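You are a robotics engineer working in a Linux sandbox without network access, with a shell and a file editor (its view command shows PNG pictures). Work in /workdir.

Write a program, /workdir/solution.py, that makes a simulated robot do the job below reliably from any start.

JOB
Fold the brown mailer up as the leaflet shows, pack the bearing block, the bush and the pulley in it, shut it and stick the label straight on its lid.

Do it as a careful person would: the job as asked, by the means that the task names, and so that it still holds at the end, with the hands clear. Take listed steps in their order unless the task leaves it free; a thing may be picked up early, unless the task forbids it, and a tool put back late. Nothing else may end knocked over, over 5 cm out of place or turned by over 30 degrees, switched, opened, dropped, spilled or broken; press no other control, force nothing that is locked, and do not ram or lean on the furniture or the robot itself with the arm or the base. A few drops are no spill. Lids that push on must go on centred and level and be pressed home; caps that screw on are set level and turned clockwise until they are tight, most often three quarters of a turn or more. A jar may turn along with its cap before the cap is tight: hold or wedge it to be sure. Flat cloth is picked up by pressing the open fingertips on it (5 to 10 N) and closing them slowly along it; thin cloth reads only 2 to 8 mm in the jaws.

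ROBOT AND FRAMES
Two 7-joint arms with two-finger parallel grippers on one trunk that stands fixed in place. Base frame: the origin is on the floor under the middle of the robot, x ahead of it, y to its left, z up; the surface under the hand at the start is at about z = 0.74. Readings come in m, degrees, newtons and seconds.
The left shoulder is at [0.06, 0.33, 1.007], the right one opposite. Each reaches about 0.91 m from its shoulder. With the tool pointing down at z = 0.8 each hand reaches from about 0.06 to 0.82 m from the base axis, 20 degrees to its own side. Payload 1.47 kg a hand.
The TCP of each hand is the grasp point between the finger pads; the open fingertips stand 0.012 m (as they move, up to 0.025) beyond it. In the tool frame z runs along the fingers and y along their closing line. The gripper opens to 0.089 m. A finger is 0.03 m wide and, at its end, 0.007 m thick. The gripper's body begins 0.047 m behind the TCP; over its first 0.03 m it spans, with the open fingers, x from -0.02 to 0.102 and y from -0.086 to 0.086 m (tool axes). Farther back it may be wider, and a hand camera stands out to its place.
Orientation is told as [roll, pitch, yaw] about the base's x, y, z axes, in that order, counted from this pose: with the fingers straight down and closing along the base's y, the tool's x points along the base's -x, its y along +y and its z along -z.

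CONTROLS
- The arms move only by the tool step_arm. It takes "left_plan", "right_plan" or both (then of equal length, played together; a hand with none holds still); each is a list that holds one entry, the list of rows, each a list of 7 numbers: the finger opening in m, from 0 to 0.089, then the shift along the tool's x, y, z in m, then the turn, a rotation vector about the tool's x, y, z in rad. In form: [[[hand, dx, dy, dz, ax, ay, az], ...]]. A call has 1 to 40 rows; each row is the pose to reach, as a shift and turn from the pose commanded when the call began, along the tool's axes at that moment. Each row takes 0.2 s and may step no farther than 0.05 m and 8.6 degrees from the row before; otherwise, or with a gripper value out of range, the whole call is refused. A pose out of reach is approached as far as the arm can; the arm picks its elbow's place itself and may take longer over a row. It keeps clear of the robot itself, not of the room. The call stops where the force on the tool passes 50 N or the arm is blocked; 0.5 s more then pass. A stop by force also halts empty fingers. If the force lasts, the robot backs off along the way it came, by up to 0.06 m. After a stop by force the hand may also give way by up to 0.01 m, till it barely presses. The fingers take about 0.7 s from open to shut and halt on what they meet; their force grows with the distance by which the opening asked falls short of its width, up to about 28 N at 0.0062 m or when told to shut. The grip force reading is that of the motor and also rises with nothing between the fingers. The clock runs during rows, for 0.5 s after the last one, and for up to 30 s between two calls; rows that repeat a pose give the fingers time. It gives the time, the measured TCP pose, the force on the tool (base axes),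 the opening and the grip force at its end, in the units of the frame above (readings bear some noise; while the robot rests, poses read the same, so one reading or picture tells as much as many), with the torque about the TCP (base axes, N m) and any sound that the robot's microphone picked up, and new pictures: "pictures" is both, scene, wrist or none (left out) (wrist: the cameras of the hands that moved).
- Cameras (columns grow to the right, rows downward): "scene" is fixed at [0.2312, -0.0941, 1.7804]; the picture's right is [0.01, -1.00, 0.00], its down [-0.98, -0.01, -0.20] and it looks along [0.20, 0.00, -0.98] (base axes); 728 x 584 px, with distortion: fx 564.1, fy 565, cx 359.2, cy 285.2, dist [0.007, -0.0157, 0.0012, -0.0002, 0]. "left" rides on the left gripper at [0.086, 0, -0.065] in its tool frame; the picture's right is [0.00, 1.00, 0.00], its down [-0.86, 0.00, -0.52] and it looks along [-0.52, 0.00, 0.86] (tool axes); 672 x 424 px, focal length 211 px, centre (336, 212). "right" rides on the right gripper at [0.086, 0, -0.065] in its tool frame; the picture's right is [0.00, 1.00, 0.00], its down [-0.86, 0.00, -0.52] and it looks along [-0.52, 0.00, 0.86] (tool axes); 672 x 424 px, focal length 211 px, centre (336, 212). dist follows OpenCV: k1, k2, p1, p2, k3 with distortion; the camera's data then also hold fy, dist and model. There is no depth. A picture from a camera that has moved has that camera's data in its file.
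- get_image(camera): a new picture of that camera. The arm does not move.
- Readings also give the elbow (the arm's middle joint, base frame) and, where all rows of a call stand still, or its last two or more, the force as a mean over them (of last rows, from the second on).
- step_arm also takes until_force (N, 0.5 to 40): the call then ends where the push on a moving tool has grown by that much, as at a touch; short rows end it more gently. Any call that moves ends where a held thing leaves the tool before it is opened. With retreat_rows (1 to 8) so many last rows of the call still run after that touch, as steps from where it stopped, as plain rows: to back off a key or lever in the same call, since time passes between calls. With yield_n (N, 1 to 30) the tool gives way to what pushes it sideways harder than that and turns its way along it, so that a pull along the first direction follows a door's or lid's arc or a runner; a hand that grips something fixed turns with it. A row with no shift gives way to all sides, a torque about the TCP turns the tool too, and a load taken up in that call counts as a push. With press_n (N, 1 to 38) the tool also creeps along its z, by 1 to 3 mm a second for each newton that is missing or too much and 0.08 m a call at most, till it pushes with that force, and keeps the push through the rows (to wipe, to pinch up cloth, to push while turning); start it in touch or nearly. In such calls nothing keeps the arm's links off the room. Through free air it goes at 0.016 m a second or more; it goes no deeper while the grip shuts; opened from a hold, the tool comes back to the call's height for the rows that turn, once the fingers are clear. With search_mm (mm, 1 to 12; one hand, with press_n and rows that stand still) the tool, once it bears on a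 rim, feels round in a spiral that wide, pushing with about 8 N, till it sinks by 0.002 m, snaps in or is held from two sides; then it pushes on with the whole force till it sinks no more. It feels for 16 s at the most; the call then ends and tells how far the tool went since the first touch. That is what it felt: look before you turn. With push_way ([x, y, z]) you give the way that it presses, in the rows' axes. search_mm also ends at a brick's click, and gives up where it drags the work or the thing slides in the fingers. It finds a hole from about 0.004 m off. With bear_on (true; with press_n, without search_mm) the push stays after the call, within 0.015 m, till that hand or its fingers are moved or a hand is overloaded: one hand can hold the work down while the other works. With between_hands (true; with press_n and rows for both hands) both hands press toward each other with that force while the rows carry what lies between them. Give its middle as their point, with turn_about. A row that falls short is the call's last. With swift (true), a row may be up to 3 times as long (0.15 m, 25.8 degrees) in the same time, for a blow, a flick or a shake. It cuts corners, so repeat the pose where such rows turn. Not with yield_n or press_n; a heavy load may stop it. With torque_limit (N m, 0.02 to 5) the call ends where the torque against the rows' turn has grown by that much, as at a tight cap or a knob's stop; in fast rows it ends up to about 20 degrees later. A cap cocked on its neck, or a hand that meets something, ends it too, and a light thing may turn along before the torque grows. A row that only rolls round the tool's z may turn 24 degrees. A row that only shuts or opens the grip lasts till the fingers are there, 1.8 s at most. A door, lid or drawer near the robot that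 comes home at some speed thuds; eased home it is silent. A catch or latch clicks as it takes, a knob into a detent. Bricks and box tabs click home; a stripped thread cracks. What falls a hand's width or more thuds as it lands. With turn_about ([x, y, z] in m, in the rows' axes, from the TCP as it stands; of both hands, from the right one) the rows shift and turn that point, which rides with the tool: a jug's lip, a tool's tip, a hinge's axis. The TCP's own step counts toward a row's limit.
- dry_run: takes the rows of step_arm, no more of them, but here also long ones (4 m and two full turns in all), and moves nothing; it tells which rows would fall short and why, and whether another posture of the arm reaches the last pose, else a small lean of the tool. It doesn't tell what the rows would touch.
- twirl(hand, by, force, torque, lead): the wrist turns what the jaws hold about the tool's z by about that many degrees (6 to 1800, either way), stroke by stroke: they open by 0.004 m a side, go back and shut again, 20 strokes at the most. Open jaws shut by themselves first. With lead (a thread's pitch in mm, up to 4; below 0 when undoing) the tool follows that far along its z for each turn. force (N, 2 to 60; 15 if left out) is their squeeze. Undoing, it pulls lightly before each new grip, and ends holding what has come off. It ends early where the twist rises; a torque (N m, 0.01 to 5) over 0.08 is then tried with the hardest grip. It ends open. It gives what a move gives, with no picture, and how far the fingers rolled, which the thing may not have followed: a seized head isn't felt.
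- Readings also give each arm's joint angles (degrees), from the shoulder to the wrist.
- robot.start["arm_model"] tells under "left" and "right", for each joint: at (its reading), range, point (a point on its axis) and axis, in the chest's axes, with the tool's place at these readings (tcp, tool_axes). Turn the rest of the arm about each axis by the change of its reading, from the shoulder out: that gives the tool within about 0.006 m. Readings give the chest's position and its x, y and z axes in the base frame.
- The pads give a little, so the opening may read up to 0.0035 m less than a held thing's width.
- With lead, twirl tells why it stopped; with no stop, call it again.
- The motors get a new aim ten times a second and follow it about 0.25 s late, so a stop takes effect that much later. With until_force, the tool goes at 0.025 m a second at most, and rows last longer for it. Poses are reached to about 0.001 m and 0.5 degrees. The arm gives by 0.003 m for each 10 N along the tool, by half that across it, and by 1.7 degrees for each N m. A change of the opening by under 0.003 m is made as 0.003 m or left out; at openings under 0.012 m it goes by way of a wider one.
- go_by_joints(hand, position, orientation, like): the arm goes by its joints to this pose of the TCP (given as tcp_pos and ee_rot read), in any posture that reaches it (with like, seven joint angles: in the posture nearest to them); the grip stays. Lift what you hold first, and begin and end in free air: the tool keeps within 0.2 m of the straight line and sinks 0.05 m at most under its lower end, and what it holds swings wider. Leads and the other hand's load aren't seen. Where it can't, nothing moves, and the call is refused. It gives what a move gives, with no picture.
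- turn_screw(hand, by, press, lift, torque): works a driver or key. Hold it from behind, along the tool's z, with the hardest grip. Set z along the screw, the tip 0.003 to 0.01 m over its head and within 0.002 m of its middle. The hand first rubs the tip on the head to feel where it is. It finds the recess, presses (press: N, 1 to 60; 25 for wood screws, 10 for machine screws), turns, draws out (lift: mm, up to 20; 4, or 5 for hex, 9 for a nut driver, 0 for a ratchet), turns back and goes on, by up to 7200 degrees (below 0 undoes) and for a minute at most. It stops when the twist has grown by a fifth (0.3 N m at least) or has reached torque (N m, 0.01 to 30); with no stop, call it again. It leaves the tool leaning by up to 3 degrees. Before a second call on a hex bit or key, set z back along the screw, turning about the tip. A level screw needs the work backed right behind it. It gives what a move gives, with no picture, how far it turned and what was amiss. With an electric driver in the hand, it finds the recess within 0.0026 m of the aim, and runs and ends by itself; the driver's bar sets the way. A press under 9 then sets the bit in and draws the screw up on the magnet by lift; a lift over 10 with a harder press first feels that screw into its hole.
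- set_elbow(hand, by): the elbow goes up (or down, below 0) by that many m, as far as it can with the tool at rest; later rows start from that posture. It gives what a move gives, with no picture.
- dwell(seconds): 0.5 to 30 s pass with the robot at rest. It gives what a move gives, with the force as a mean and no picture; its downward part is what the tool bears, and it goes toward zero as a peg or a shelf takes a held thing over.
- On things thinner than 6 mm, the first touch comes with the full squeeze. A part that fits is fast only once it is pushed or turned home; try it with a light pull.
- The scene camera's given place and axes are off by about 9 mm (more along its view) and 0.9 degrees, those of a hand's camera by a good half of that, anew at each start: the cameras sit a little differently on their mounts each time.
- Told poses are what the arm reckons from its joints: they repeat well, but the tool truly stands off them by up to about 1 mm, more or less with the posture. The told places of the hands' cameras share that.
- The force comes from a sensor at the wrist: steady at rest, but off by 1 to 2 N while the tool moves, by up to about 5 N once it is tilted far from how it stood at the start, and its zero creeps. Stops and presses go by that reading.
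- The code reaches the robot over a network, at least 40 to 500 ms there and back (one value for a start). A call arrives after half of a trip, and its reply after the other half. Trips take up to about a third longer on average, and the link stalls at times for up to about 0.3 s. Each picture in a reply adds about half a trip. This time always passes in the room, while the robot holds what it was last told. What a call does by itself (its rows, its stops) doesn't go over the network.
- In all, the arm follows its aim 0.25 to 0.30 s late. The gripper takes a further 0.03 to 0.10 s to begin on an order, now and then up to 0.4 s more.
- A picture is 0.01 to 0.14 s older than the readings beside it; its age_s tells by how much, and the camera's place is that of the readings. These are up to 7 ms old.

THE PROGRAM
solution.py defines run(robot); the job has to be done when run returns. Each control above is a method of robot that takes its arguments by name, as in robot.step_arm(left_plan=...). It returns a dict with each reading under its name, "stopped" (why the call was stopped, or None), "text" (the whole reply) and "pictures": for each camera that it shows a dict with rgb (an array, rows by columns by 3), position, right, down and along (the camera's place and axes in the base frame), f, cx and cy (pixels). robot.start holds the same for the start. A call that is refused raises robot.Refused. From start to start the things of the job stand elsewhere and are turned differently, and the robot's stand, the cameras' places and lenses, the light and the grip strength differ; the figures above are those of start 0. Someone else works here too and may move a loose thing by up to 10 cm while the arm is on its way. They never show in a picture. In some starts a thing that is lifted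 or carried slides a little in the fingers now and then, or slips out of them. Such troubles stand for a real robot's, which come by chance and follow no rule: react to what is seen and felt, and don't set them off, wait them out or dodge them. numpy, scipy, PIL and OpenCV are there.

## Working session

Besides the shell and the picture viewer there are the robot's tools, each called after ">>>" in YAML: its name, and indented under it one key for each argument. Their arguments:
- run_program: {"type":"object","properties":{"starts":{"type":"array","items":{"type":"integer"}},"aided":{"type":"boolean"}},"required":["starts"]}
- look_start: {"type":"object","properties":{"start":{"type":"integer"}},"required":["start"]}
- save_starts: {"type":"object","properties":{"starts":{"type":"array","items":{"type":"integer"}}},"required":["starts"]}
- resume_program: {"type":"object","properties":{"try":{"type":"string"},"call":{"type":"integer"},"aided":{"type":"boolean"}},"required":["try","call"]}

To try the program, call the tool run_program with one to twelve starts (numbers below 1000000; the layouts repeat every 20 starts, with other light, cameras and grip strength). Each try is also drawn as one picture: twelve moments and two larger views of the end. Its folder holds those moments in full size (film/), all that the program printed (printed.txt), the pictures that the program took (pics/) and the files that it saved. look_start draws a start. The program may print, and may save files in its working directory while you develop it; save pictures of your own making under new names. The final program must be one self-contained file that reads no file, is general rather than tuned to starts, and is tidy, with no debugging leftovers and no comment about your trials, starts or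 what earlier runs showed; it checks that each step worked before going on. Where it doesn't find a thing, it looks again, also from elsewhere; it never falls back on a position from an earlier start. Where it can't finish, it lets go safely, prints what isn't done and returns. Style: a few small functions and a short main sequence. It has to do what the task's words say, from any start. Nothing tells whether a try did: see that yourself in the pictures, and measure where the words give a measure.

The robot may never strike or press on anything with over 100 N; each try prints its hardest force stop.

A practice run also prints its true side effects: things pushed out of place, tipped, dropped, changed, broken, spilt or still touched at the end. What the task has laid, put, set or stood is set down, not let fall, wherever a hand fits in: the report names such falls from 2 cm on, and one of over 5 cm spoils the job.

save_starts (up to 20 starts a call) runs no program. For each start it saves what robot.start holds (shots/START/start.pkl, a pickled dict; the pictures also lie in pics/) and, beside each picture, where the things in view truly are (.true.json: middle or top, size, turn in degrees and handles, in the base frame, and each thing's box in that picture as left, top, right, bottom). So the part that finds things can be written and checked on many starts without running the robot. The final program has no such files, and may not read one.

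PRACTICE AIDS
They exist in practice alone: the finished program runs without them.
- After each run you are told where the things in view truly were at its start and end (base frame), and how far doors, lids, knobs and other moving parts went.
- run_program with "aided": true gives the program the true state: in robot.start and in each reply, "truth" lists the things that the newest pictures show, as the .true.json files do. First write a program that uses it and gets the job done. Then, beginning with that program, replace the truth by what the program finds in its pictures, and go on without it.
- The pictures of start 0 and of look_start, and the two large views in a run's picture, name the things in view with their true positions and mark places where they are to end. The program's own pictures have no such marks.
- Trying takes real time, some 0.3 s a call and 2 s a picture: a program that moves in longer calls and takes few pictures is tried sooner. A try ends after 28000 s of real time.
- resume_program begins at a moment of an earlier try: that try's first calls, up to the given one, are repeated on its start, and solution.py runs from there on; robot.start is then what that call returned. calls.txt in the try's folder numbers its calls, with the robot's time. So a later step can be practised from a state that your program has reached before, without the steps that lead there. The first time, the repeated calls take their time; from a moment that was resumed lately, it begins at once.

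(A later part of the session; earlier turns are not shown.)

>>> run_program:
  starts: [22,23,25,27,28,29]
  aided: true

```text
start 22: the program ran to its end; ended at 960 s after 445 calls; force stops 0; side effects: none; picture: runs/095_start22/film.png
truly, at the start (base frame, m): brown mailer middle [0.572, 0.009, 0.741], turned 157.0 degrees; bearing block middle [0.687, 0.416, 0.748], turned 42.0 degrees; brown mailer inside top [0.571, 0.005, 0.743], turned 157.0 degrees; bush middle [0.48, 0.245, 0.748], turned -42.0 degrees; pulley middle [0.708, 0.242, 0.748], turned -138.0 degrees; label middle [0.603, -0.288, 0.815], turned -111.0 degrees; brown mailer lid middle [0.507, -0.148, 0.741], turned to -0.0 degrees (shut 90.0, open 0.0); brown mailer back wall middle [0.539, -0.07, 0.741], turned to -0.0 degrees (shut 90.0, open 0.0); brown mailer right lid wing middle [0.405, -0.106, 0.741], turned to 0.0 degrees (shut 90.0, open 0.0); brown mailer right back ear middle [0.43, -0.023, 0.741], turned to 0.0 degrees (shut 90.0, open 0.0); brown mailer tuck flap middle [0.477, -0.222, 0.741], turned to -0.0 degrees (shut 90.0, open 0.0); brown mailer left lid wing middle [0.609, -0.19, 0.741], turned to 0.0 degrees (shut 90.0, open 0.0); brown mailer left back ear middle [0.65, -0.114, 0.741], turned to 0.0 degrees (shut 90.0, open 0.0); brown mailer right outer wall middle [0.452, 0.059, 0.741], turned to -0.0 degrees (shut 90.0, open 0.0); brown mailer right wall top middle [0.42, 0.072, 0.741], turned to 0.0 degrees (shut 90.0, open 0.0); brown mailer left outer wall middle [0.692, -0.041, 0.741], turned to -0.0 degrees (shut 90.0, open 0.0)
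truly, at the end (base frame, m): label middle [0.462, 0.114, 0.804], turned -87.0 degrees; brown mailer left wall top middle [0.469, 0.0, 0.805], turned to 87.1 degrees (shut 90.0, open 0.0); brown mailer right wall top middle [0.455, 0.19, 0.805], turned to 86.9 degrees (shut 90.0, open 0.0); brown mailer left outer wall middle [0.469, -0.004, 0.773], turned to 89.6 degrees (shut 90.0, open 0.0); brown mailer right outer wall middle [0.455, 0.193, 0.773], turned to 89.6 degrees (shut 90.0, open 0.0); brown mailer left lid wing middle [0.467, 0.009, 0.779], turned to 92.4 degrees (shut 90.0, open 0.0); brown mailer left inner wall middle [0.468, 0.003, 0.774], turned to 92.2 degrees (shut 90.0, open 0.0); brown mailer right lid wing middle [0.454, 0.181, 0.779], turned to 91.2 degrees (shut 90.0, open 0.0); brown mailer right inner wall middle [0.455, 0.186, 0.774], turned to 92.5 degrees (shut 90.0, open 0.0); brown mailer lid middle [0.461, 0.095, 0.802], turned to 91.3 degrees (shut 90.0, open 0.0); brown mailer front wall middle [0.516, 0.099, 0.773], turned to 89.2 degrees (shut 90.0, open 0.0); brown mailer back wall middle [0.408, 0.091, 0.773], turned to 91.2 degrees (shut 90.0, open 0.0); label feeder middle [0.65, -0.305, 0.777], turned -111.0 degrees
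truly, parts that move: brown mailer lid turns from 90 (shut) to 0 (open) degrees: -0 at the start, -0.5 to 91.4 on the way, 91.3 at the end; brown mailer back wall turns from 90 (shut) to 0 (open) degrees: -0 at the start, -0 to 91.2 on the way, 91.2 at the end; brown mailer right lid wing turns from 90 (shut) to 0 (open) degrees: 0 at the start, -1.5 to 172 on the way, 91.2 at the end; brown mailer right back ear turns from 90 (shut) to 0 (open) degrees: 0 at the start, -1.1 to 145.2 on the way, 89.5 at the end; brown mailer tuck flap turns from 90 (shut) to 0 (open) degrees: -0 at the start, -0 to 117.4 on the way, 88.3 at the end; brown mailer left lid wing turns from 90 (shut) to 0 (open) degrees: 0 at the start, -8.5 to 172 on the way, 92.4 at the end; brown mailer left back ear turns from 90 (shut) to 0 (open) degrees: 0 at the start, -3 to 159.9 on the way, 89.5 at the end; brown mailer right outer wall turns from 90 (shut) to 0 (open) degrees: -0 at the start, -0 to 90.5 on the way, 89.6 at the end
survey err [ 0.  -0.8] -0.2 [0.87, 0.87, 0.87, 0.78, 0.86, 0.85] [ 3.   1.6  1.7  0.2  0.  -0.1] [ 0.8  3.4  9.9 -0.  -0.1 -0.1]
lock a side wall: the tabs did not click
lock a side wall: the tabs did not click
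The mailer is folded, packed, shut and labelled.
steps intplac@28 frowall@65 bacwall@97 earin@109 earin@124 sidwall@139 sidwall@243 beabloc@277 thebush@297 thepull@318 thetuck@347 thewing@357 thewing@367 thelid@377 end@445
label [19.  -1.3] yaw -1 [0.802, 0.806]

start 23: the program ran to its end; ended at 1149 s after 392 calls; force stops 0; side effects: none; picture: runs/095_start23/film.png
truly, at the start (base frame, m): brown mailer middle [0.386, -0.068, 0.741], turned -94.0 degrees; bearing block middle [0.295, 0.192, 0.748], turned 160.0 degrees; brown mailer inside top [0.39, -0.068, 0.743], turned -94.0 degrees; bush middle [0.443, 0.233, 0.748], turned -167.0 degrees; pulley middle [0.587, 0.106, 0.748], turned 22.0 degrees; label middle [0.448, -0.363, 0.815], turned -109.0 degrees; brown mailer right back ear middle [0.462, -0.192, 0.741], turned to 0.0 degrees (shut 90.0, open 0.0); brown mailer back wall middle [0.471, -0.073, 0.741], turned to -0.0 degrees (shut 90.0, open 0.0); brown mailer right outer wall middle [0.377, -0.198, 0.741], turned to -0.0 degrees (shut 90.0, open 0.0); brown mailer right wall top middle [0.375, -0.232, 0.741], turned to 0.0 degrees (shut 90.0, open 0.0); brown mailer right lid wing middle [0.548, -0.189, 0.741], turned to 0.0 degrees (shut 90.0, open 0.0); brown mailer lid middle [0.555, -0.079, 0.741], turned to -0.0 degrees (shut 90.0, open 0.0); brown mailer right inner wall middle [0.373, -0.266, 0.741], turned to 0.0 degrees (shut 90.0, open 0.0); brown mailer right front ear middle [0.294, -0.181, 0.741], turned to -0.0 degrees (shut 90.0, open 0.0); brown mailer left inner wall middle [0.399, 0.131, 0.741], turned to 0.0 degrees (shut 90.0, open 0.0); brown mailer front wall middle [0.301, -0.062, 0.741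], turned to 0.0 degrees (shut 90.0, open 0.0)
truly, at the end (base frame, m): brown mailer middle [0.427, 0.007, 0.741], turned 102.0 degrees; bearing block middle [0.282, 0.35, 0.748], turned 180.0 degrees; brown mailer inside top [0.423, 0.006, 0.743], turned 102.0 degrees; bush middle [0.438, 0.369, 0.748], turned -166.0 degrees; pulley middle [0.591, 0.37, 0.748], turned 21.0 degrees; label middle [0.448, -0.363, 0.815], turned -109.0 degrees; brown mailer left lid wing middle [0.356, -0.122, 0.849], turned to -0.8 degrees (shut 90.0, open 0.0); brown mailer right inner wall middle [0.404, 0.114, 0.808], turned to 75.0 degrees (shut 90.0, open 0.0); brown mailer right wall top middle [0.398, 0.142, 0.794], turned to 34.0 degrees (shut 90.0, open 0.0); brown mailer right front ear middle [0.447, 0.114, 0.778], turned to 75.8 degrees (shut 90.0, open 0.0); brown mailer left back ear middle [0.404, -0.11, 0.777], turned to 54.7 degrees (shut 90.0, open 0.0); brown mailer left front ear middle [0.493, -0.088, 0.777], turned to 59.7 degrees (shut 90.0, open 0.0); brown mailer right outer wall middle [0.402, 0.123, 0.766], turned to 50.6 degrees (shut 90.0, open 0.0); brown mailer left inner wall middle [0.47, -0.188, 0.742], turned to 0.2 degrees (shut 90.0, open 0.0); brown mailer right lid wing middle [0.309, 0.094, 0.849], turned to 0.5 degrees (shut 90.0, open 0.0); brown mailer left wall top middle [0.462, -0.154, 0.742], turned to -0.0 degrees (shut 90.0, open 0.0)
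truly, parts that move: brown mailer right back ear turns from 90 (shut) to 0 (open) degrees: 0 at the start, -1 to 143.3 on the way, 75 at the end; brown mailer back wall turns from 90 (shut) to 0 (open) degrees: -0 at the start, -0 to 69.1 on the way, 64.3 at the end; brown mailer right outer wall turns from 90 (shut) to 0 (open) degrees: -0 at the start, -0 to 90.4 on the way, 50.6 at the end; brown mailer right wall top turns from 90 (shut) to 0 (open) degrees: 0 at the start, 0 to 62.4 on the way, 34 at the end; brown mailer right lid wing turns from 90 (shut) to 0 (open) degrees: 0 at the start, -0.6 to 9.1 on the way, 0.5 at the end; brown mailer lid turns from 90 (shut) to 0 (open) degrees: -0 at the start, -0.2 to 16.2 on the way, 2.2 at the end; brown mailer right inner wall turns from 90 (shut) to 0 (open) degrees: 0 at the start, -0.1 to 123.4 on the way, 75 at the end; brown mailer right front ear turns from 90 (shut) to 0 (open) degrees: -0 at the start, -2.2 to 144.4 on the way, 75.8 at the end
survey err [ 0.1 -0.3] 0.2 [0.85, 0.87, 0.73, 0.73, 0.87, 0.89] [-0.3 -2.3 -6.8  0.3 -0.3 -0. ] [-2.7 -3.8  5.  -0.4  0.9  0.5]
lock a side wall: the tabs did not click
lock a side wall: the tabs did not click
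lock a side wall: the tabs did not click
297 t=848 LOOK inspect<close_side [0.51, 0.87] BAD at [451.  -3. 101.] tilt 0 err [-0.3 -0.1  0. ] fw=72/-99 bw=67/-99 feR=56/60 feL=74/76 beR=50/55 beL=75/-99 owL=61/50 rL=58/34 iwL=85/75
lock a side wall: the tabs did not click
lock a side wall: the tabs did not click
Gave up: could not lock a side wall. Not done: fold the mailer, pack the parts, shut the lid, stick the label on.
steps intplac@45 frowall@74 bacwall@108 earin@119 earin@135 sidwall@150 end@392
label [-366.2   57. ] yaw -31 [0.815, 0.816]

start 25: the program ran to its end; ended at 1005 s after 367 calls; force stops 2, the hardest at 50 N; side effects: none; picture: runs/095_start25/film.png
truly, at the start (base frame, m): brown mailer middle [0.485, -0.013, 0.741], turned -73.0 degrees; bearing block middle [0.387, 0.309, 0.748], turned -117.0 degrees; brown mailer inside top [0.489, -0.011, 0.743], turned -73.0 degrees; bush middle [0.554, 0.287, 0.748], turned 137.0 degrees; pulley middle [0.643, 0.234, 0.748], turned -88.0 degrees; label middle [0.573, -0.361, 0.815], turned -52.0 degrees; brown mailer left inner wall middle [0.427, 0.178, 0.741], turned to 0.0 degrees (shut 90.0, open 0.0); brown mailer left wall top middle [0.437, 0.145, 0.741], turned to 0.0 degrees (shut 90.0, open 0.0); brown mailer left outer wall middle [0.447, 0.112, 0.741], turned to -0.0 degrees (shut 90.0, open 0.0); brown mailer left back ear middle [0.531, 0.125, 0.741], turned to 0.0 degrees (shut 90.0, open 0.0); brown mailer right front ear middle [0.439, -0.151, 0.741], turned to -0.0 degrees (shut 90.0, open 0.0); brown mailer left front ear middle [0.37, 0.077, 0.741], turned to -0.0 degrees (shut 90.0, open 0.0); brown mailer front wall middle [0.403, -0.037, 0.741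], turned to 0.0 degrees (shut 90.0, open 0.0); brown mailer right outer wall middle [0.522, -0.137, 0.741], turned to -0.0 degrees (shut 90.0, open 0.0); brown mailer left lid wing middle [0.615, 0.142, 0.741], turned to 0.0 degrees (shut 90.0, open 0.0); brown mailer right wall top middle [0.533, -0.17, 0.741], turned to 0.0 degrees (shut 90.0, open 0.0)
truly, at the end (base frame, m): brown mailer middle [0.414, 0.111, 0.741], turned 102.0 degrees; bearing block middle [0.392, 0.43, 0.748], turned -180.0 degrees; brown mailer inside top [0.41, 0.11, 0.743], turned 102.0 degrees; bush middle [0.55, 0.419, 0.748], turned 136.0 degrees; pulley middle [0.632, 0.49, 0.748], turned -88.0 degrees; label middle [0.573, -0.361, 0.815], turned -52.0 degrees; brown mailer left lid wing middle [0.341, -0.018, 0.848], turned to -0.8 degrees (shut 90.0, open 0.0); brown mailer right inner wall middle [0.391, 0.217, 0.815], turned to 73.9 degrees (shut 90.0, open 0.0); brown mailer right wall top middle [0.386, 0.243, 0.797], turned to 21.8 degrees (shut 90.0, open 0.0); brown mailer right front ear middle [0.434, 0.217, 0.778], turned to 76.8 degrees (shut 90.0, open 0.0); brown mailer left back ear middle [0.39, -0.006, 0.777], turned to 54.2 degrees (shut 90.0, open 0.0); brown mailer left front ear middle [0.48, 0.015, 0.777], turned to 59.1 degrees (shut 90.0, open 0.0); brown mailer right outer wall middle [0.389, 0.224, 0.767], turned to 55.1 degrees (shut 90.0, open 0.0); brown mailer left inner wall middle [0.455, -0.084, 0.742], turned to 0.1 degrees (shut 90.0, open 0.0); brown mailer right lid wing middle [0.295, 0.198, 0.848], turned to -0.8 degrees (shut 90.0, open 0.0); brown mailer left wall top middle [0.448, -0.051, 0.742], turned to -0.0 degrees (shut 90.0, open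 0.0)
truly, parts that move: brown mailer left inner wall turns from 90 (shut) to 0 (open) degrees: 0 at the start, -0.5 to 0.6 on the way, 0.1 at the end; brown mailer left wall top turns from 90 (shut) to 0 (open) degrees: 0 at the start, -0.5 to 0.1 on the way, -0 at the end; brown mailer left outer wall turns from 90 (shut) to 0 (open) degrees: -0 at the start, -0.2 to 2.9 on the way, 0.2 at the end; brown mailer left back ear turns from 90 (shut) to 0 (open) degrees: 0 at the start, -3.1 to 132.6 on the way, 54.2 at the end; brown mailer right front ear turns from 90 (shut) to 0 (open) degrees: -0 at the start, -3 to 146.3 on the way, 76.8 at the end; brown mailer left front ear turns from 90 (shut) to 0 (open) degrees: -0 at the start, -3 to 144.9 on the way, 59.1 at the end; brown mailer front wall turns from 90 (shut) to 0 (open) degrees: 0 at the start, 0 to 136.3 on the way, 70.8 at the end; brown mailer right outer wall turns from 90 (shut) to 0 (open) degrees: -0 at the start, -0.1 to 98.6 on the way, 55.1 at the end
survey err [ 0.1 -0.4] 0.2 [0.86, 0.86, 0.76, 0.73, 0.86, 0.87] [-2.5  2.8 -1.8  0.3  0.5 -0.3] [ 2.8 -3.3  2.7  0.4  0.1 -0.3]
stand the front wall: the arm was stopped: stopped in row 9 (right hand): the force on the tool passed its limit at 50 N (the readings are from after the stop); the commanded pose is now the measured one
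lock a side wall: the arm was stopped: stopped in row 5 (left hand): the force on the tool passed its limit at 50 N (the readings are from after the stop); the commanded pose is now the measured one
lock a side wall: the tabs did not click
lock a side wall: the tabs did not click
278 t=740 LOOK confirm<hold [0.43] BAD at [443.   98.   97.5] tilt 0 err [-1.8 -2.7  0.2] fw=73/71 bw=68/67 feR=59/59 feL=75/-99 beR=52/54 beL=76/-99 owL=54/-99 rL=-2/22 iwL=65/74
lock a side wall: the tabs did not click
lock a side wall: the tabs did not click
Gave up: could not lock a side wall. Not done: fold the mailer, pack the parts, shut the lid, stick the label on.
steps intplac@39 frowall@69 bacwall@109 earin@120 earin@135 sidwall@150 end@367
label [-494.8  -56.6] yaw 26 [0.815, 0.816]

start 27: the program ran to its end; ended at 868 s after 342 calls; force stops 0; side effects: none; picture: runs/095_start27/film.png
truly, at the start (base frame, m): brown mailer middle [0.413, 0.144, 0.741], turned -58.0 degrees; bearing block middle [0.47, 0.55, 0.748], turned -89.0 degrees; brown mailer inside top [0.416, 0.146, 0.743], turned -58.0 degrees; bush middle [0.34, 0.58, 0.748], turned -97.0 degrees; pulley middle [0.451, 0.467, 0.748], turned 1.0 degrees; label middle [0.407, -0.296, 0.815], turned -68.0 degrees; brown mailer right outer wall middle [0.482, 0.033, 0.741], turned to -0.0 degrees (shut 90.0, open 0.0); brown mailer right wall top middle [0.5, 0.004, 0.741], turned to 0.0 degrees (shut 90.0, open 0.0); brown mailer right front ear middle [0.404, -0.002, 0.741], turned to -0.0 degrees (shut 90.0, open 0.0); brown mailer right inner wall middle [0.518, -0.025, 0.741], turned to 0.0 degrees (shut 90.0, open 0.0); brown mailer right back ear middle [0.547, 0.087, 0.741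], turned to 0.0 degrees (shut 90.0, open 0.0); brown mailer front wall middle [0.34, 0.098, 0.741], turned to 0.0 degrees (shut 90.0, open 0.0); brown mailer back wall middle [0.485, 0.189, 0.741], turned to -0.0 degrees (shut 90.0, open 0.0); brown mailer right lid wing middle [0.615, 0.14, 0.741], turned to 0.0 degrees (shut 90.0, open 0.0); brown mailer left inner wall middle [0.307, 0.313, 0.741], turned to 0.0 degrees (shut 90.0, open 0.0); brown mailer lid middle [0.557, 0.233, 0.741], turned to -0.0 degrees (shut 90.0, open 0.0)
truly, at the end (base frame, m): brown mailer middle [0.402, 0.131, 0.741], turned 99.0 degrees; bearing block middle [0.47, 0.55, 0.748], turned -89.0 degrees; brown mailer inside top [0.399, 0.131, 0.743], turned 99.0 degrees; bush middle [0.34, 0.58, 0.748], turned -97.0 degrees; pulley middle [0.451, 0.467, 0.748], turned 1.0 degrees; label middle [0.407, -0.296, 0.815], turned -68.0 degrees; brown mailer left lid wing middle [0.318, 0.007, 0.846], turned to -0.9 degrees (shut 90.0, open 0.0); brown mailer right inner wall middle [0.386, 0.239, 0.808], turned to 74.6 degrees (shut 90.0, open 0.0); brown mailer right wall top middle [0.382, 0.268, 0.794], turned to 34.4 degrees (shut 90.0, open 0.0); brown mailer right front ear middle [0.429, 0.238, 0.778], turned to 74.9 degrees (shut 90.0, open 0.0); brown mailer left front ear middle [0.464, 0.032, 0.777], turned to 58.2 degrees (shut 90.0, open 0.0); brown mailer left back ear middle [0.37, 0.016, 0.777], turned to 54.3 degrees (shut 90.0, open 0.0); brown mailer right outer wall middle [0.385, 0.248, 0.766], turned to 51.3 degrees (shut 90.0, open 0.0); brown mailer left inner wall middle [0.433, -0.065, 0.742], turned to 0.3 degrees (shut 90.0, open 0.0); brown mailer right lid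 wing middle [0.284, 0.225, 0.846], turned to -0.5 degrees (shut 90.0, open 0.0); brown mailer left wall top middle [0.427, -0.032, 0.742], turned to 0.1 degrees (shut 90.0, open 0.0)
truly, parts that move: brown mailer right outer wall turns from 90 (shut) to 0 (open) degrees: -0 at the start, -0.1 to 90.4 on the way, 51.3 at the end; brown mailer right wall top turns from 90 (shut) to 0 (open) degrees: 0 at the start, 0 to 62.8 on the way, 34.4 at the end; brown mailer right front ear turns from 90 (shut) to 0 (open) degrees: -0 at the start, -2.1 to 145.2 on the way, 74.9 at the end; brown mailer right inner wall turns from 90 (shut) to 0 (open) degrees: 0 at the start, 0 to 124 on the way, 74.6 at the end; brown mailer right back ear turns from 90 (shut) to 0 (open) degrees: 0 at the start, -3.1 to 143.1 on the way, 73.2 at the end; brown mailer front wall turns from 90 (shut) to 0 (open) degrees: 0 at the start, 0 to 135.7 on the way, 69.8 at the end; brown mailer back wall turns from 90 (shut) to 0 (open) degrees: -0 at the start, -0 to 69.4 on the way, 61.7 at the end; brown mailer right lid wing turns from 90 (shut) to 0 (open) degrees: 0 at the start, -0.9 to 9.2 on the way, -0.5 at the end
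survey err [-0.4  0.1] 0.1 [0.94, 0.86, 0.85, 0.8, 0.89, 0.87] [-1.6  2.9  1.  -0.6 -0.6  0.2] [-6.1  2.6 -0.3  0.2  0.2 -0.2]
lock a side wall: the tabs did not click
lock a side wall: the tabs did not click
lock a side wall: the tabs did not click
lock a side wall: the tabs did not click
lock a side wall: the tabs did not click
Gave up: could not lock a side wall. Not done: fold the mailer, pack the parts, shut the lid, stick the label on.
steps intplac@6 frowall@26 bacwall@60 earin@72 earin@87 sidwall@102 end@342
label [-422.9   59. ] yaw 13 [0.815, 0.816]

start 28: the program ran to its end; ended at 896 s after 407 calls; force stops 0; side effects: none; picture: runs/095_start28/film.png
truly, at the start (base frame, m): brown mailer middle [0.448, -0.14, 0.741], turned -103.0 degrees; bearing block middle [0.615, 0.338, 0.748], turned 77.0 degrees; brown mailer inside top [0.452, -0.141, 0.743], turned -103.0 degrees; bush middle [0.685, 0.202, 0.748], turned -19.0 degrees; pulley middle [0.569, 0.094, 0.748], turned -25.0 degrees; label middle [0.521, -0.477, 0.815], turned -80.0 degrees; brown mailer right back ear middle [0.502, -0.275, 0.741], turned to 0.0 degrees (shut 90.0, open 0.0); brown mailer right outer wall middle [0.418, -0.267, 0.741], turned to -0.0 degrees (shut 90.0, open 0.0); brown mailer right wall top middle [0.41, -0.301, 0.741], turned to 0.0 degrees (shut 90.0, open 0.0); brown mailer right lid wing middle [0.588, -0.286, 0.741], turned to 0.0 degrees (shut 90.0, open 0.0); brown mailer right inner wall middle [0.402, -0.334, 0.741], turned to 0.0 degrees (shut 90.0, open 0.0); brown mailer left inner wall middle [0.493, 0.054, 0.741], turned to 0.0 degrees (shut 90.0, open 0.0); label feeder middle [0.571, -0.468, 0.777], turned -80.0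 degrees; brown mailer back wall middle [0.531, -0.16, 0.741], turned to -0.0 degrees (shut 90.0, open 0.0); brown mailer left wall top middle [0.485, 0.02, 0.741], turned to 0.0 degrees (shut 90.0, open 0.0); brown mailer lid middle [0.613, -0.179, 0.741], turned to -0.0 degrees (shut 90.0, open 0.0)
truly, at the end (base frame, m): label middle [0.469, 0.009, 0.804], turned -91.0 degrees; brown mailer left wall top middle [0.47, -0.107, 0.805], turned to 87.3 degrees (shut 90.0, open 0.0); brown mailer right wall top middle [0.468, 0.084, 0.805], turned to 84.5 degrees (shut 90.0, open 0.0); brown mailer left outer wall middle [0.47, -0.11, 0.773], turned to 89.6 degrees (shut 90.0, open 0.0); brown mailer right outer wall middle [0.468, 0.087, 0.773], turned to 89.6 degrees (shut 90.0, open 0.0); brown mailer left lid wing middle [0.469, -0.098, 0.779], turned to 91.9 degrees (shut 90.0, open 0.0); brown mailer left inner wall middle [0.47, -0.103, 0.774], turned to 92.1 degrees (shut 90.0, open 0.0); brown mailer right lid wing middle [0.467, 0.075, 0.779], turned to 91.8 degrees (shut 90.0, open 0.0); brown mailer right inner wall middle [0.468, 0.08, 0.774], turned to 94.8 degrees (shut 90.0, open 0.0); brown mailer lid middle [0.468, -0.011, 0.802], turned to 91.4 degrees (shut 90.0, open 0.0); brown mailer front wall middle [0.523, -0.011, 0.773], turned to 89.3 degrees (shut 90.0, open 0.0); brown mailer back wall middle [0.415, -0.012, 0.773], turned to 91.1 degrees (shut 90.0, open 0.0); label feeder middle [0.571, -0.468, 0.777], turned -80.0 degrees; leaflet middle [0.885, -0.175, 0.873], turned -102.0 degrees
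truly, parts that move: brown mailer right back ear turns from 90 (shut) to 0 (open) degrees: 0 at the start, -3.2 to 143.2 on the way, 89.5 at the end; brown mailer right outer wall turns from 90 (shut) to 0 (open) degrees: -0 at the start, -2.3 to 90.4 on the way, 89.6 at the end; brown mailer right wall top turns from 90 (shut) to 0 (open) degrees: 0 at the start, -0.1 to 87.1 on the way, 84.5 at the end; brown mailer right lid wing turns from 90 (shut) to 0 (open) degrees: 0 at the start, -0.1 to 172 on the way, 91.8 at the end; brown mailer right inner wall turns from 90 (shut) to 0 (open) degrees: 0 at the start, 0 to 136.5 on the way, 94.8 at the end; brown mailer left inner wall turns from 90 (shut) to 0 (open) degrees: 0 at the start, -0.4 to 135.1 on the way, 92.1 at the end; brown mailer back wall turns from 90 (shut) to 0 (open) degrees: -0 at the start, -0.1 to 91.2 on the way, 91.1 at the end; brown mailer left wall top turns from 90 (shut) to 0 (open) degrees: 0 at the start, -0.6 to 93.2 on the way, 87.3 at the end
survey err [-0.4  0.5] 0.0 [0.9, 0.84, 0.71, 0.68, 0.89, 0.77] [3.9 3.1 8.5 0.1 0.2 0.2] [ 3.3  0.3  9.8 -0.3 -0.   0.1]
The mailer is folded, packed, shut and labelled.
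steps intplac@28 frowall@75 bacwall@108 earin@119 earin@134 sidwall@149 sidwall@206 beabloc@239 thebush@259 thepull@279 thetuck@308 thewing@318 thewing@328 thelid@339 end@407
label [20.  -0.2] yaw -2 [0.802, 0.806]

start 29: the program ran to its end; ended at 801 s after 392 calls; force stops 1, the hardest at 64 N; side effects: ship label is still touched; picture: runs/095_start29/film.png
truly, at the start (base frame, m): brown mailer middle [0.481, -0.018, 0.741], turned 7.0 degrees; bearing block middle [0.335, 0.265, 0.748], turned -49.0 degrees; brown mailer inside top [0.48, -0.014, 0.743], turned 7.0 degrees; bush middle [0.349, 0.419, 0.748], turned -90.0 degrees; pulley middle [0.576, 0.288, 0.748], turned -41.0 degrees; label middle [0.31, -0.226, 0.815], turned -118.0 degrees; brown mailer front wall middle [0.491, -0.102, 0.741], turned to 0.0 degrees (shut 90.0, open 0.0); brown mailer left front ear middle [0.373, -0.115, 0.741], turned to -0.0 degrees (shut 90.0, open 0.0); brown mailer left outer wall middle [0.352, -0.033, 0.741], turned to -0.0 degrees (shut 90.0, open 0.0); brown mailer back wall middle [0.47, 0.067, 0.741], turned to -0.0 degrees (shut 90.0, open 0.0); brown mailer left wall top middle [0.317, -0.037, 0.741], turned to 0.0 degrees (shut 90.0, open 0.0); brown mailer right front ear middle [0.609, -0.087, 0.741], turned to -0.0 degrees (shut 90.0, open 0.0); brown mailer left back ear middle [0.353, 0.052, 0.741], turned to 0.0 degrees (shut 90.0, open 0.0); brown mailer right outer wall middle [0.61, -0.002, 0.741], turned to -0.0 degrees (shut 90.0, open 0.0); label feeder middle [0.354, -0.25, 0.777], turned -118.0 degrees; brown mailer left inner wall middle [0.283, -0.041, 0.741], turned to 0.0 degrees (shut 90.0, open 0.0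)
truly, at the end (base frame, m): label middle [0.352, -0.177, 0.916], turned -111.0 degrees; label feeder middle [0.354, -0.25, 0.777], turned -118.0 degrees; brown mailer left wall top middle [0.474, 0.076, 0.805], turned to 87.8 degrees (shut 90.0, open 0.0); brown mailer left outer wall middle [0.473, 0.073, 0.773], turned to 89.6 degrees (shut 90.0, open 0.0); brown mailer left inner wall middle [0.474, 0.08, 0.774], turned to 91.5 degrees (shut 90.0, open 0.0); brown mailer back wall middle [0.422, 0.173, 0.773], turned to 91.2 degrees (shut 90.0, open 0.0); brown mailer lid middle [0.475, 0.171, 0.802], turned to 91.3 degrees (shut 90.0, open 0.0); brown mailer front wall middle [0.53, 0.17, 0.773], turned to 89.1 degrees (shut 90.0, open 0.0); brown mailer right lid wing middle [0.476, 0.256, 0.779], turned to 95.9 degrees (shut 90.0, open 0.0); brown mailer right wall top middle [0.478, 0.267, 0.805], turned to 89.4 degrees (shut 90.0, open 0.0)
truly, parts that move: brown mailer front wall turns from 90 (shut) to 0 (open) degrees: 0 at the start, 0 to 136 on the way, 89.1 at the end; brown mailer left front ear turns from 90 (shut) to 0 (open) degrees: -0 at the start, -2.6 to 168.4 on the way, 89.5 at the end; brown mailer left outer wall turns from 90 (shut) to 0 (open) degrees: -0 at the start, -0.3 to 90.4 on the way, 89.6 at the end; brown mailer back wall turns from 90 (shut) to 0 (open) degrees: -0 at the start, -0 to 91.2 on the way, 91.2 at the end; brown mailer left wall top turns from 90 (shut) to 0 (open) degrees: 0 at the start, -0.6 to 95.4 on the way, 87.8 at the end; brown mailer right front ear turns from 90 (shut) to 0 (open) degrees: -0 at the start, -2.6 to 145.7 on the way, 89.5 at the end; brown mailer left back ear turns from 90 (shut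) to 0 (open) degrees: 0 at the start, -3 to 156.6 on the way, 89.5 at the end; brown mailer right outer wall turns from 90 (shut) to 0 (open) degrees: -0 at the start, -0 to 90.4 on the way, 89.6 at the end
survey err [0.4 0.3] -0.3 [0.89, 0.89, 0.85, 0.87, 0.9, 0.9] [ 1.7  0.6 -3.1 -0.2 -0.7  0.7] [-3.6 -0.9  2.6  0.3  0.6 -0.2]
356 t=712 LOOK inspect<bend [0.65, 0.82] BAD at [476.  173.   88.9] tilt 0 err [-0.1 -1.   0.1] t=61/60 wR=94/91 wL=76/91
Gave up: a pose is out of reach. Not done: stick the label on.
steps intplac@47 frowall@94 bacwall@129 earin@141 earin@156 sidwall@171 sidwall@222 beabloc@255 thebush@276 thepull@297 thetuck@326 thewing@336 thewing@346 thelid@366 end@392
label [-350.4  117. ] yaw -20 [0.885, 0.947]
```

```bash
cd /workdir; for s in 23 27 22; do echo "-- $s"; grep -A60 -m1 "lock a side" runs/095_start$s/log.txt | grep "LOOK\|draw_walls<\|seat_side\|roll_side" | head -13 | sed 's/<close_side//' | cut -c1-170; done
```

```text
-- 23
155 t=376 LOOK confirm<hold [0.87]  at [465.   13.   88.9] tilt 0 err [ 0.1 -0.3 -0.2] fw=68/67 bw=69/67 feR=74/77 feL=77/76 beR=68/70 beL=75/75
166 t=399 roll_side l tip [218.8  -0.2] 12.7 err [-0.2 -0.2  0.5] F [-0.4  0.7] 0.3 op 36.0 q3 11 q7 -26 
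167 t=406 roll_side l tip [47.9 -0.5] 111.5 err [ 0.2 -0.5  0.2] F [0.5 0.5] 1.6 op 36.0 q3 20 q7 6 
168 t=413 roll_side l tip [81.  -0.4] 37.1 err [-0.2 -0.4  0.1] F [-0.4  0.2] 1.9 op 42.0 q3 11 q7 33 
171 t=421 draw_walls r tip [103.    0.4] 72.5 err [0.  0.4 0.5] F [-0.   0.1] 0.5 op 72.0 q3 -24 q7 117 
172 t=424 draw_walls r tip [104.3   0.6] 53.9 err [-0.1 -1.7  3. ] F [0.4 0.1] 7.2 op 68.1 q3 -23 q7 116 
173 t=448 draw_walls r tip [99.5  2.6] 40.5 err [-1.7 -2.5  5.9] F [0.3 0.5] 10.1 op 17.1 q3 -22 q7 116 
174 t=451 seat_side l tip [86.7 12.7] 32.8 err [-2.8 -5.3  6.9] F [-3.  -6.2] 11.8 op 30.3 q3 13 q7 22 
175 t=454 seat_side l tip [87.2 14.6] 19.0 err [ -2.2 -10.5  17.3] F [4.  0.9] 35.2 op 38.4 q3 13 q7 23 
176 t=456 seat_side l tip [87.4 17.8] 25.4 err [ 0.9 -0.2 -0.5] F [ 2.5 -2. ] 0.3 op 34.5 q3 13 q7 22 
177 t=458 seat_side l tip [94.1 18.4] 25.5 err [-0.9  0.4  0.6] F [-2.4 -2. ] 0.3 op 27.9 q3 13 q7 21 
178 t=460 seat_side l tip [96.  17.6] 24.2 err [ 1.  -0.4  0.2] F [ 0.7 -1.8] 1.2 op 25.5 q3 13 q7 21 
179 t=465 seat_side l tip [96.1 17.5] 19.8 err [-2.5 -7.3 16.5] F [4.5 0.7] 33.8 op 24.9 q3 13 q7 20 
-- 27
107 t=229 LOOK confirm<hold [0.88]  at [464.  120.   88.3] tilt 0 err [0.2 0.1 0.1] fw=67/67 bw=64/63 feR=76/75 feL=73/75 beR=69/70 beL=72/73
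117 t=245 roll_side l tip [218.8   0.3] 12.2 err [-0.3  0.3  0.1] F [0.3 0.2] 0.6 op 36.4 q3 -4 q7 -39 
118 t=251 roll_side l tip [47.5  0.6] 111.7 err [-0.2  0.6  0.4] F [ 0.1 -0. ] 1.9 op 36.4 q3 7 q7 -9 
119 t=257 roll_side l tip [81.  -0.1] 37.4 err [-0.3 -0.1  0.4] F [-1.1  0.3] 2.2 op 42.8 q3 6 q7 17 
122 t=264 draw_walls r tip [103.2   0.2] 71.7 err [ 0.2  0.2 -0.3] F [-0.   0.4] 0.5 op 72.0 q3 13 q7 137 
123 t=266 draw_walls r tip [103.2   1. ] 54.6 err [-1.8 -1.2  4.4] F [0.2 0.6] 8.5 op 68.4 q3 12 q7 137 
124 t=294 draw_walls r tip [100.   2.] 40.8 err [-2.6 -3.   7.7] F [0.4 0.3] 12.8 op 17.3 q3 12 q7 138 
125 t=297 seat_side l tip [87.6 13. ] 31.7 err [-1.9 -5.   5.8] F [-3.3 -5.6] 11.2 op 29.2 q3 6 q7 10 
126 t=299 seat_side l tip [87.4 14.1] 19.3 err [ -0.1 -10.9  16.1] F [ 1.8 -0. ] 35.1 op 38.2 q3 6 q7 11 
127 t=302 seat_side l tip [86.7 17.7] 25.7 err [ 0.2 -0.3 -0.2] F [-0. -1.] -0.1 op 34.9 q3 6 q7 11 
128 t=304 seat_side l tip [94.7 18.6] 25.1 err [-0.3  0.6  0.1] F [-2.4 -1.2] 0.3 op 24.8 q3 6 q7 10 
129 t=305 seat_side l tip [97.2 17.4] 24.1 err [ 2.2 -0.6  0.2] F [ 2.3 -1. ] 1.1 op 18.4 q3 5 q7 10 
130 t=308 seat_side l tip [96.7 18. ] 20.9 err [-0.1 -6.8 16.2] F [2.8 2.2] 35.6 op 18.7 q3 6 q7 9 
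-- 22
144 t=286 LOOK confirm<hold [0.89]  at [473.   90.   91.7] tilt 0 err [-0.5  0.1 -0.2] fw=67/67 bw=61/61 feR=76/74 feL=76/75 beR=73/74 beL=76/75
154 t=302 roll_side l tip [219.2  -0.1] 12.8 err [ 0.1 -0.1  0.6] F [-0.3  0. ] 0.4 op 36.4 q3 -4 q7 -35 
155 t=308 roll_side l tip [48.1  0.7] 112.2 err [0.4 0.7 0.9] F [ 0.1 -0.3] 1.6 op 36.4 q3 6 q7 -3 
156 t=314 roll_side l tip [81.   0.8] 37.9 err [-0.2  0.8  0.9] F [-0.4  1.3] 1.4 op 42.7 q3 3 q7 24 
159 t=320 draw_walls r tip [102.3   0.6] 71.8 err [-0.7  0.6 -0.2] F [-0.2  0.4] 0.4 op 72.4 q3 11 q7 130 
160 t=322 draw_walls r tip [103.6   1.8] 54.1 err [-1.2 -0.6  3.8] F [0.1 0.8] 7.8 op 67.5 q3 11 q7 130 
161 t=345 draw_walls r tip [100.9   1.7] 43.5 err [-1.  -3.8 10.2] F [ 1.6 -0.7] 15.2 op 17.1 q3 10 q7 130 
162 t=348 seat_side l tip [89.  15.4] 29.3 err [-0.5 -2.6  3.3] F [ 0. -0.] 5.0 op 25.9 q3 4 q7 14 
163 t=350 seat_side l tip [88.4 12.2] 20.3 err [ -0.1 -12.8  17.7] F [6.3 4.3] 36.8 op 39.9 q3 4 q7 15 
164 t=353 seat_side l tip [87.3 18.1] 25.9 err [ 0.8  0.1 -0. ] F [2.1 1.4] 0.1 op 30.1 q3 4 q7 14 
165 t=354 seat_side l tip [92.1 19. ] 25.4 err [-2.9  1.   0.4] F [-3.7  2.1] -0.0 op 20.6 q3 4 q7 13 
166 t=356 seat_side l tip [95.3 18.7] 25.1 err [0.3 0.7 1.2] F [0.6 3.5] 2.4 op 14.3 q3 4 q7 13 
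167 t=360 seat_side l tip [96.8 16.1] 18.5 err [-0.9 -8.6 14.2] F [3.5 4.3] 30.1 op 11.5 q3 4 q7 14 
```

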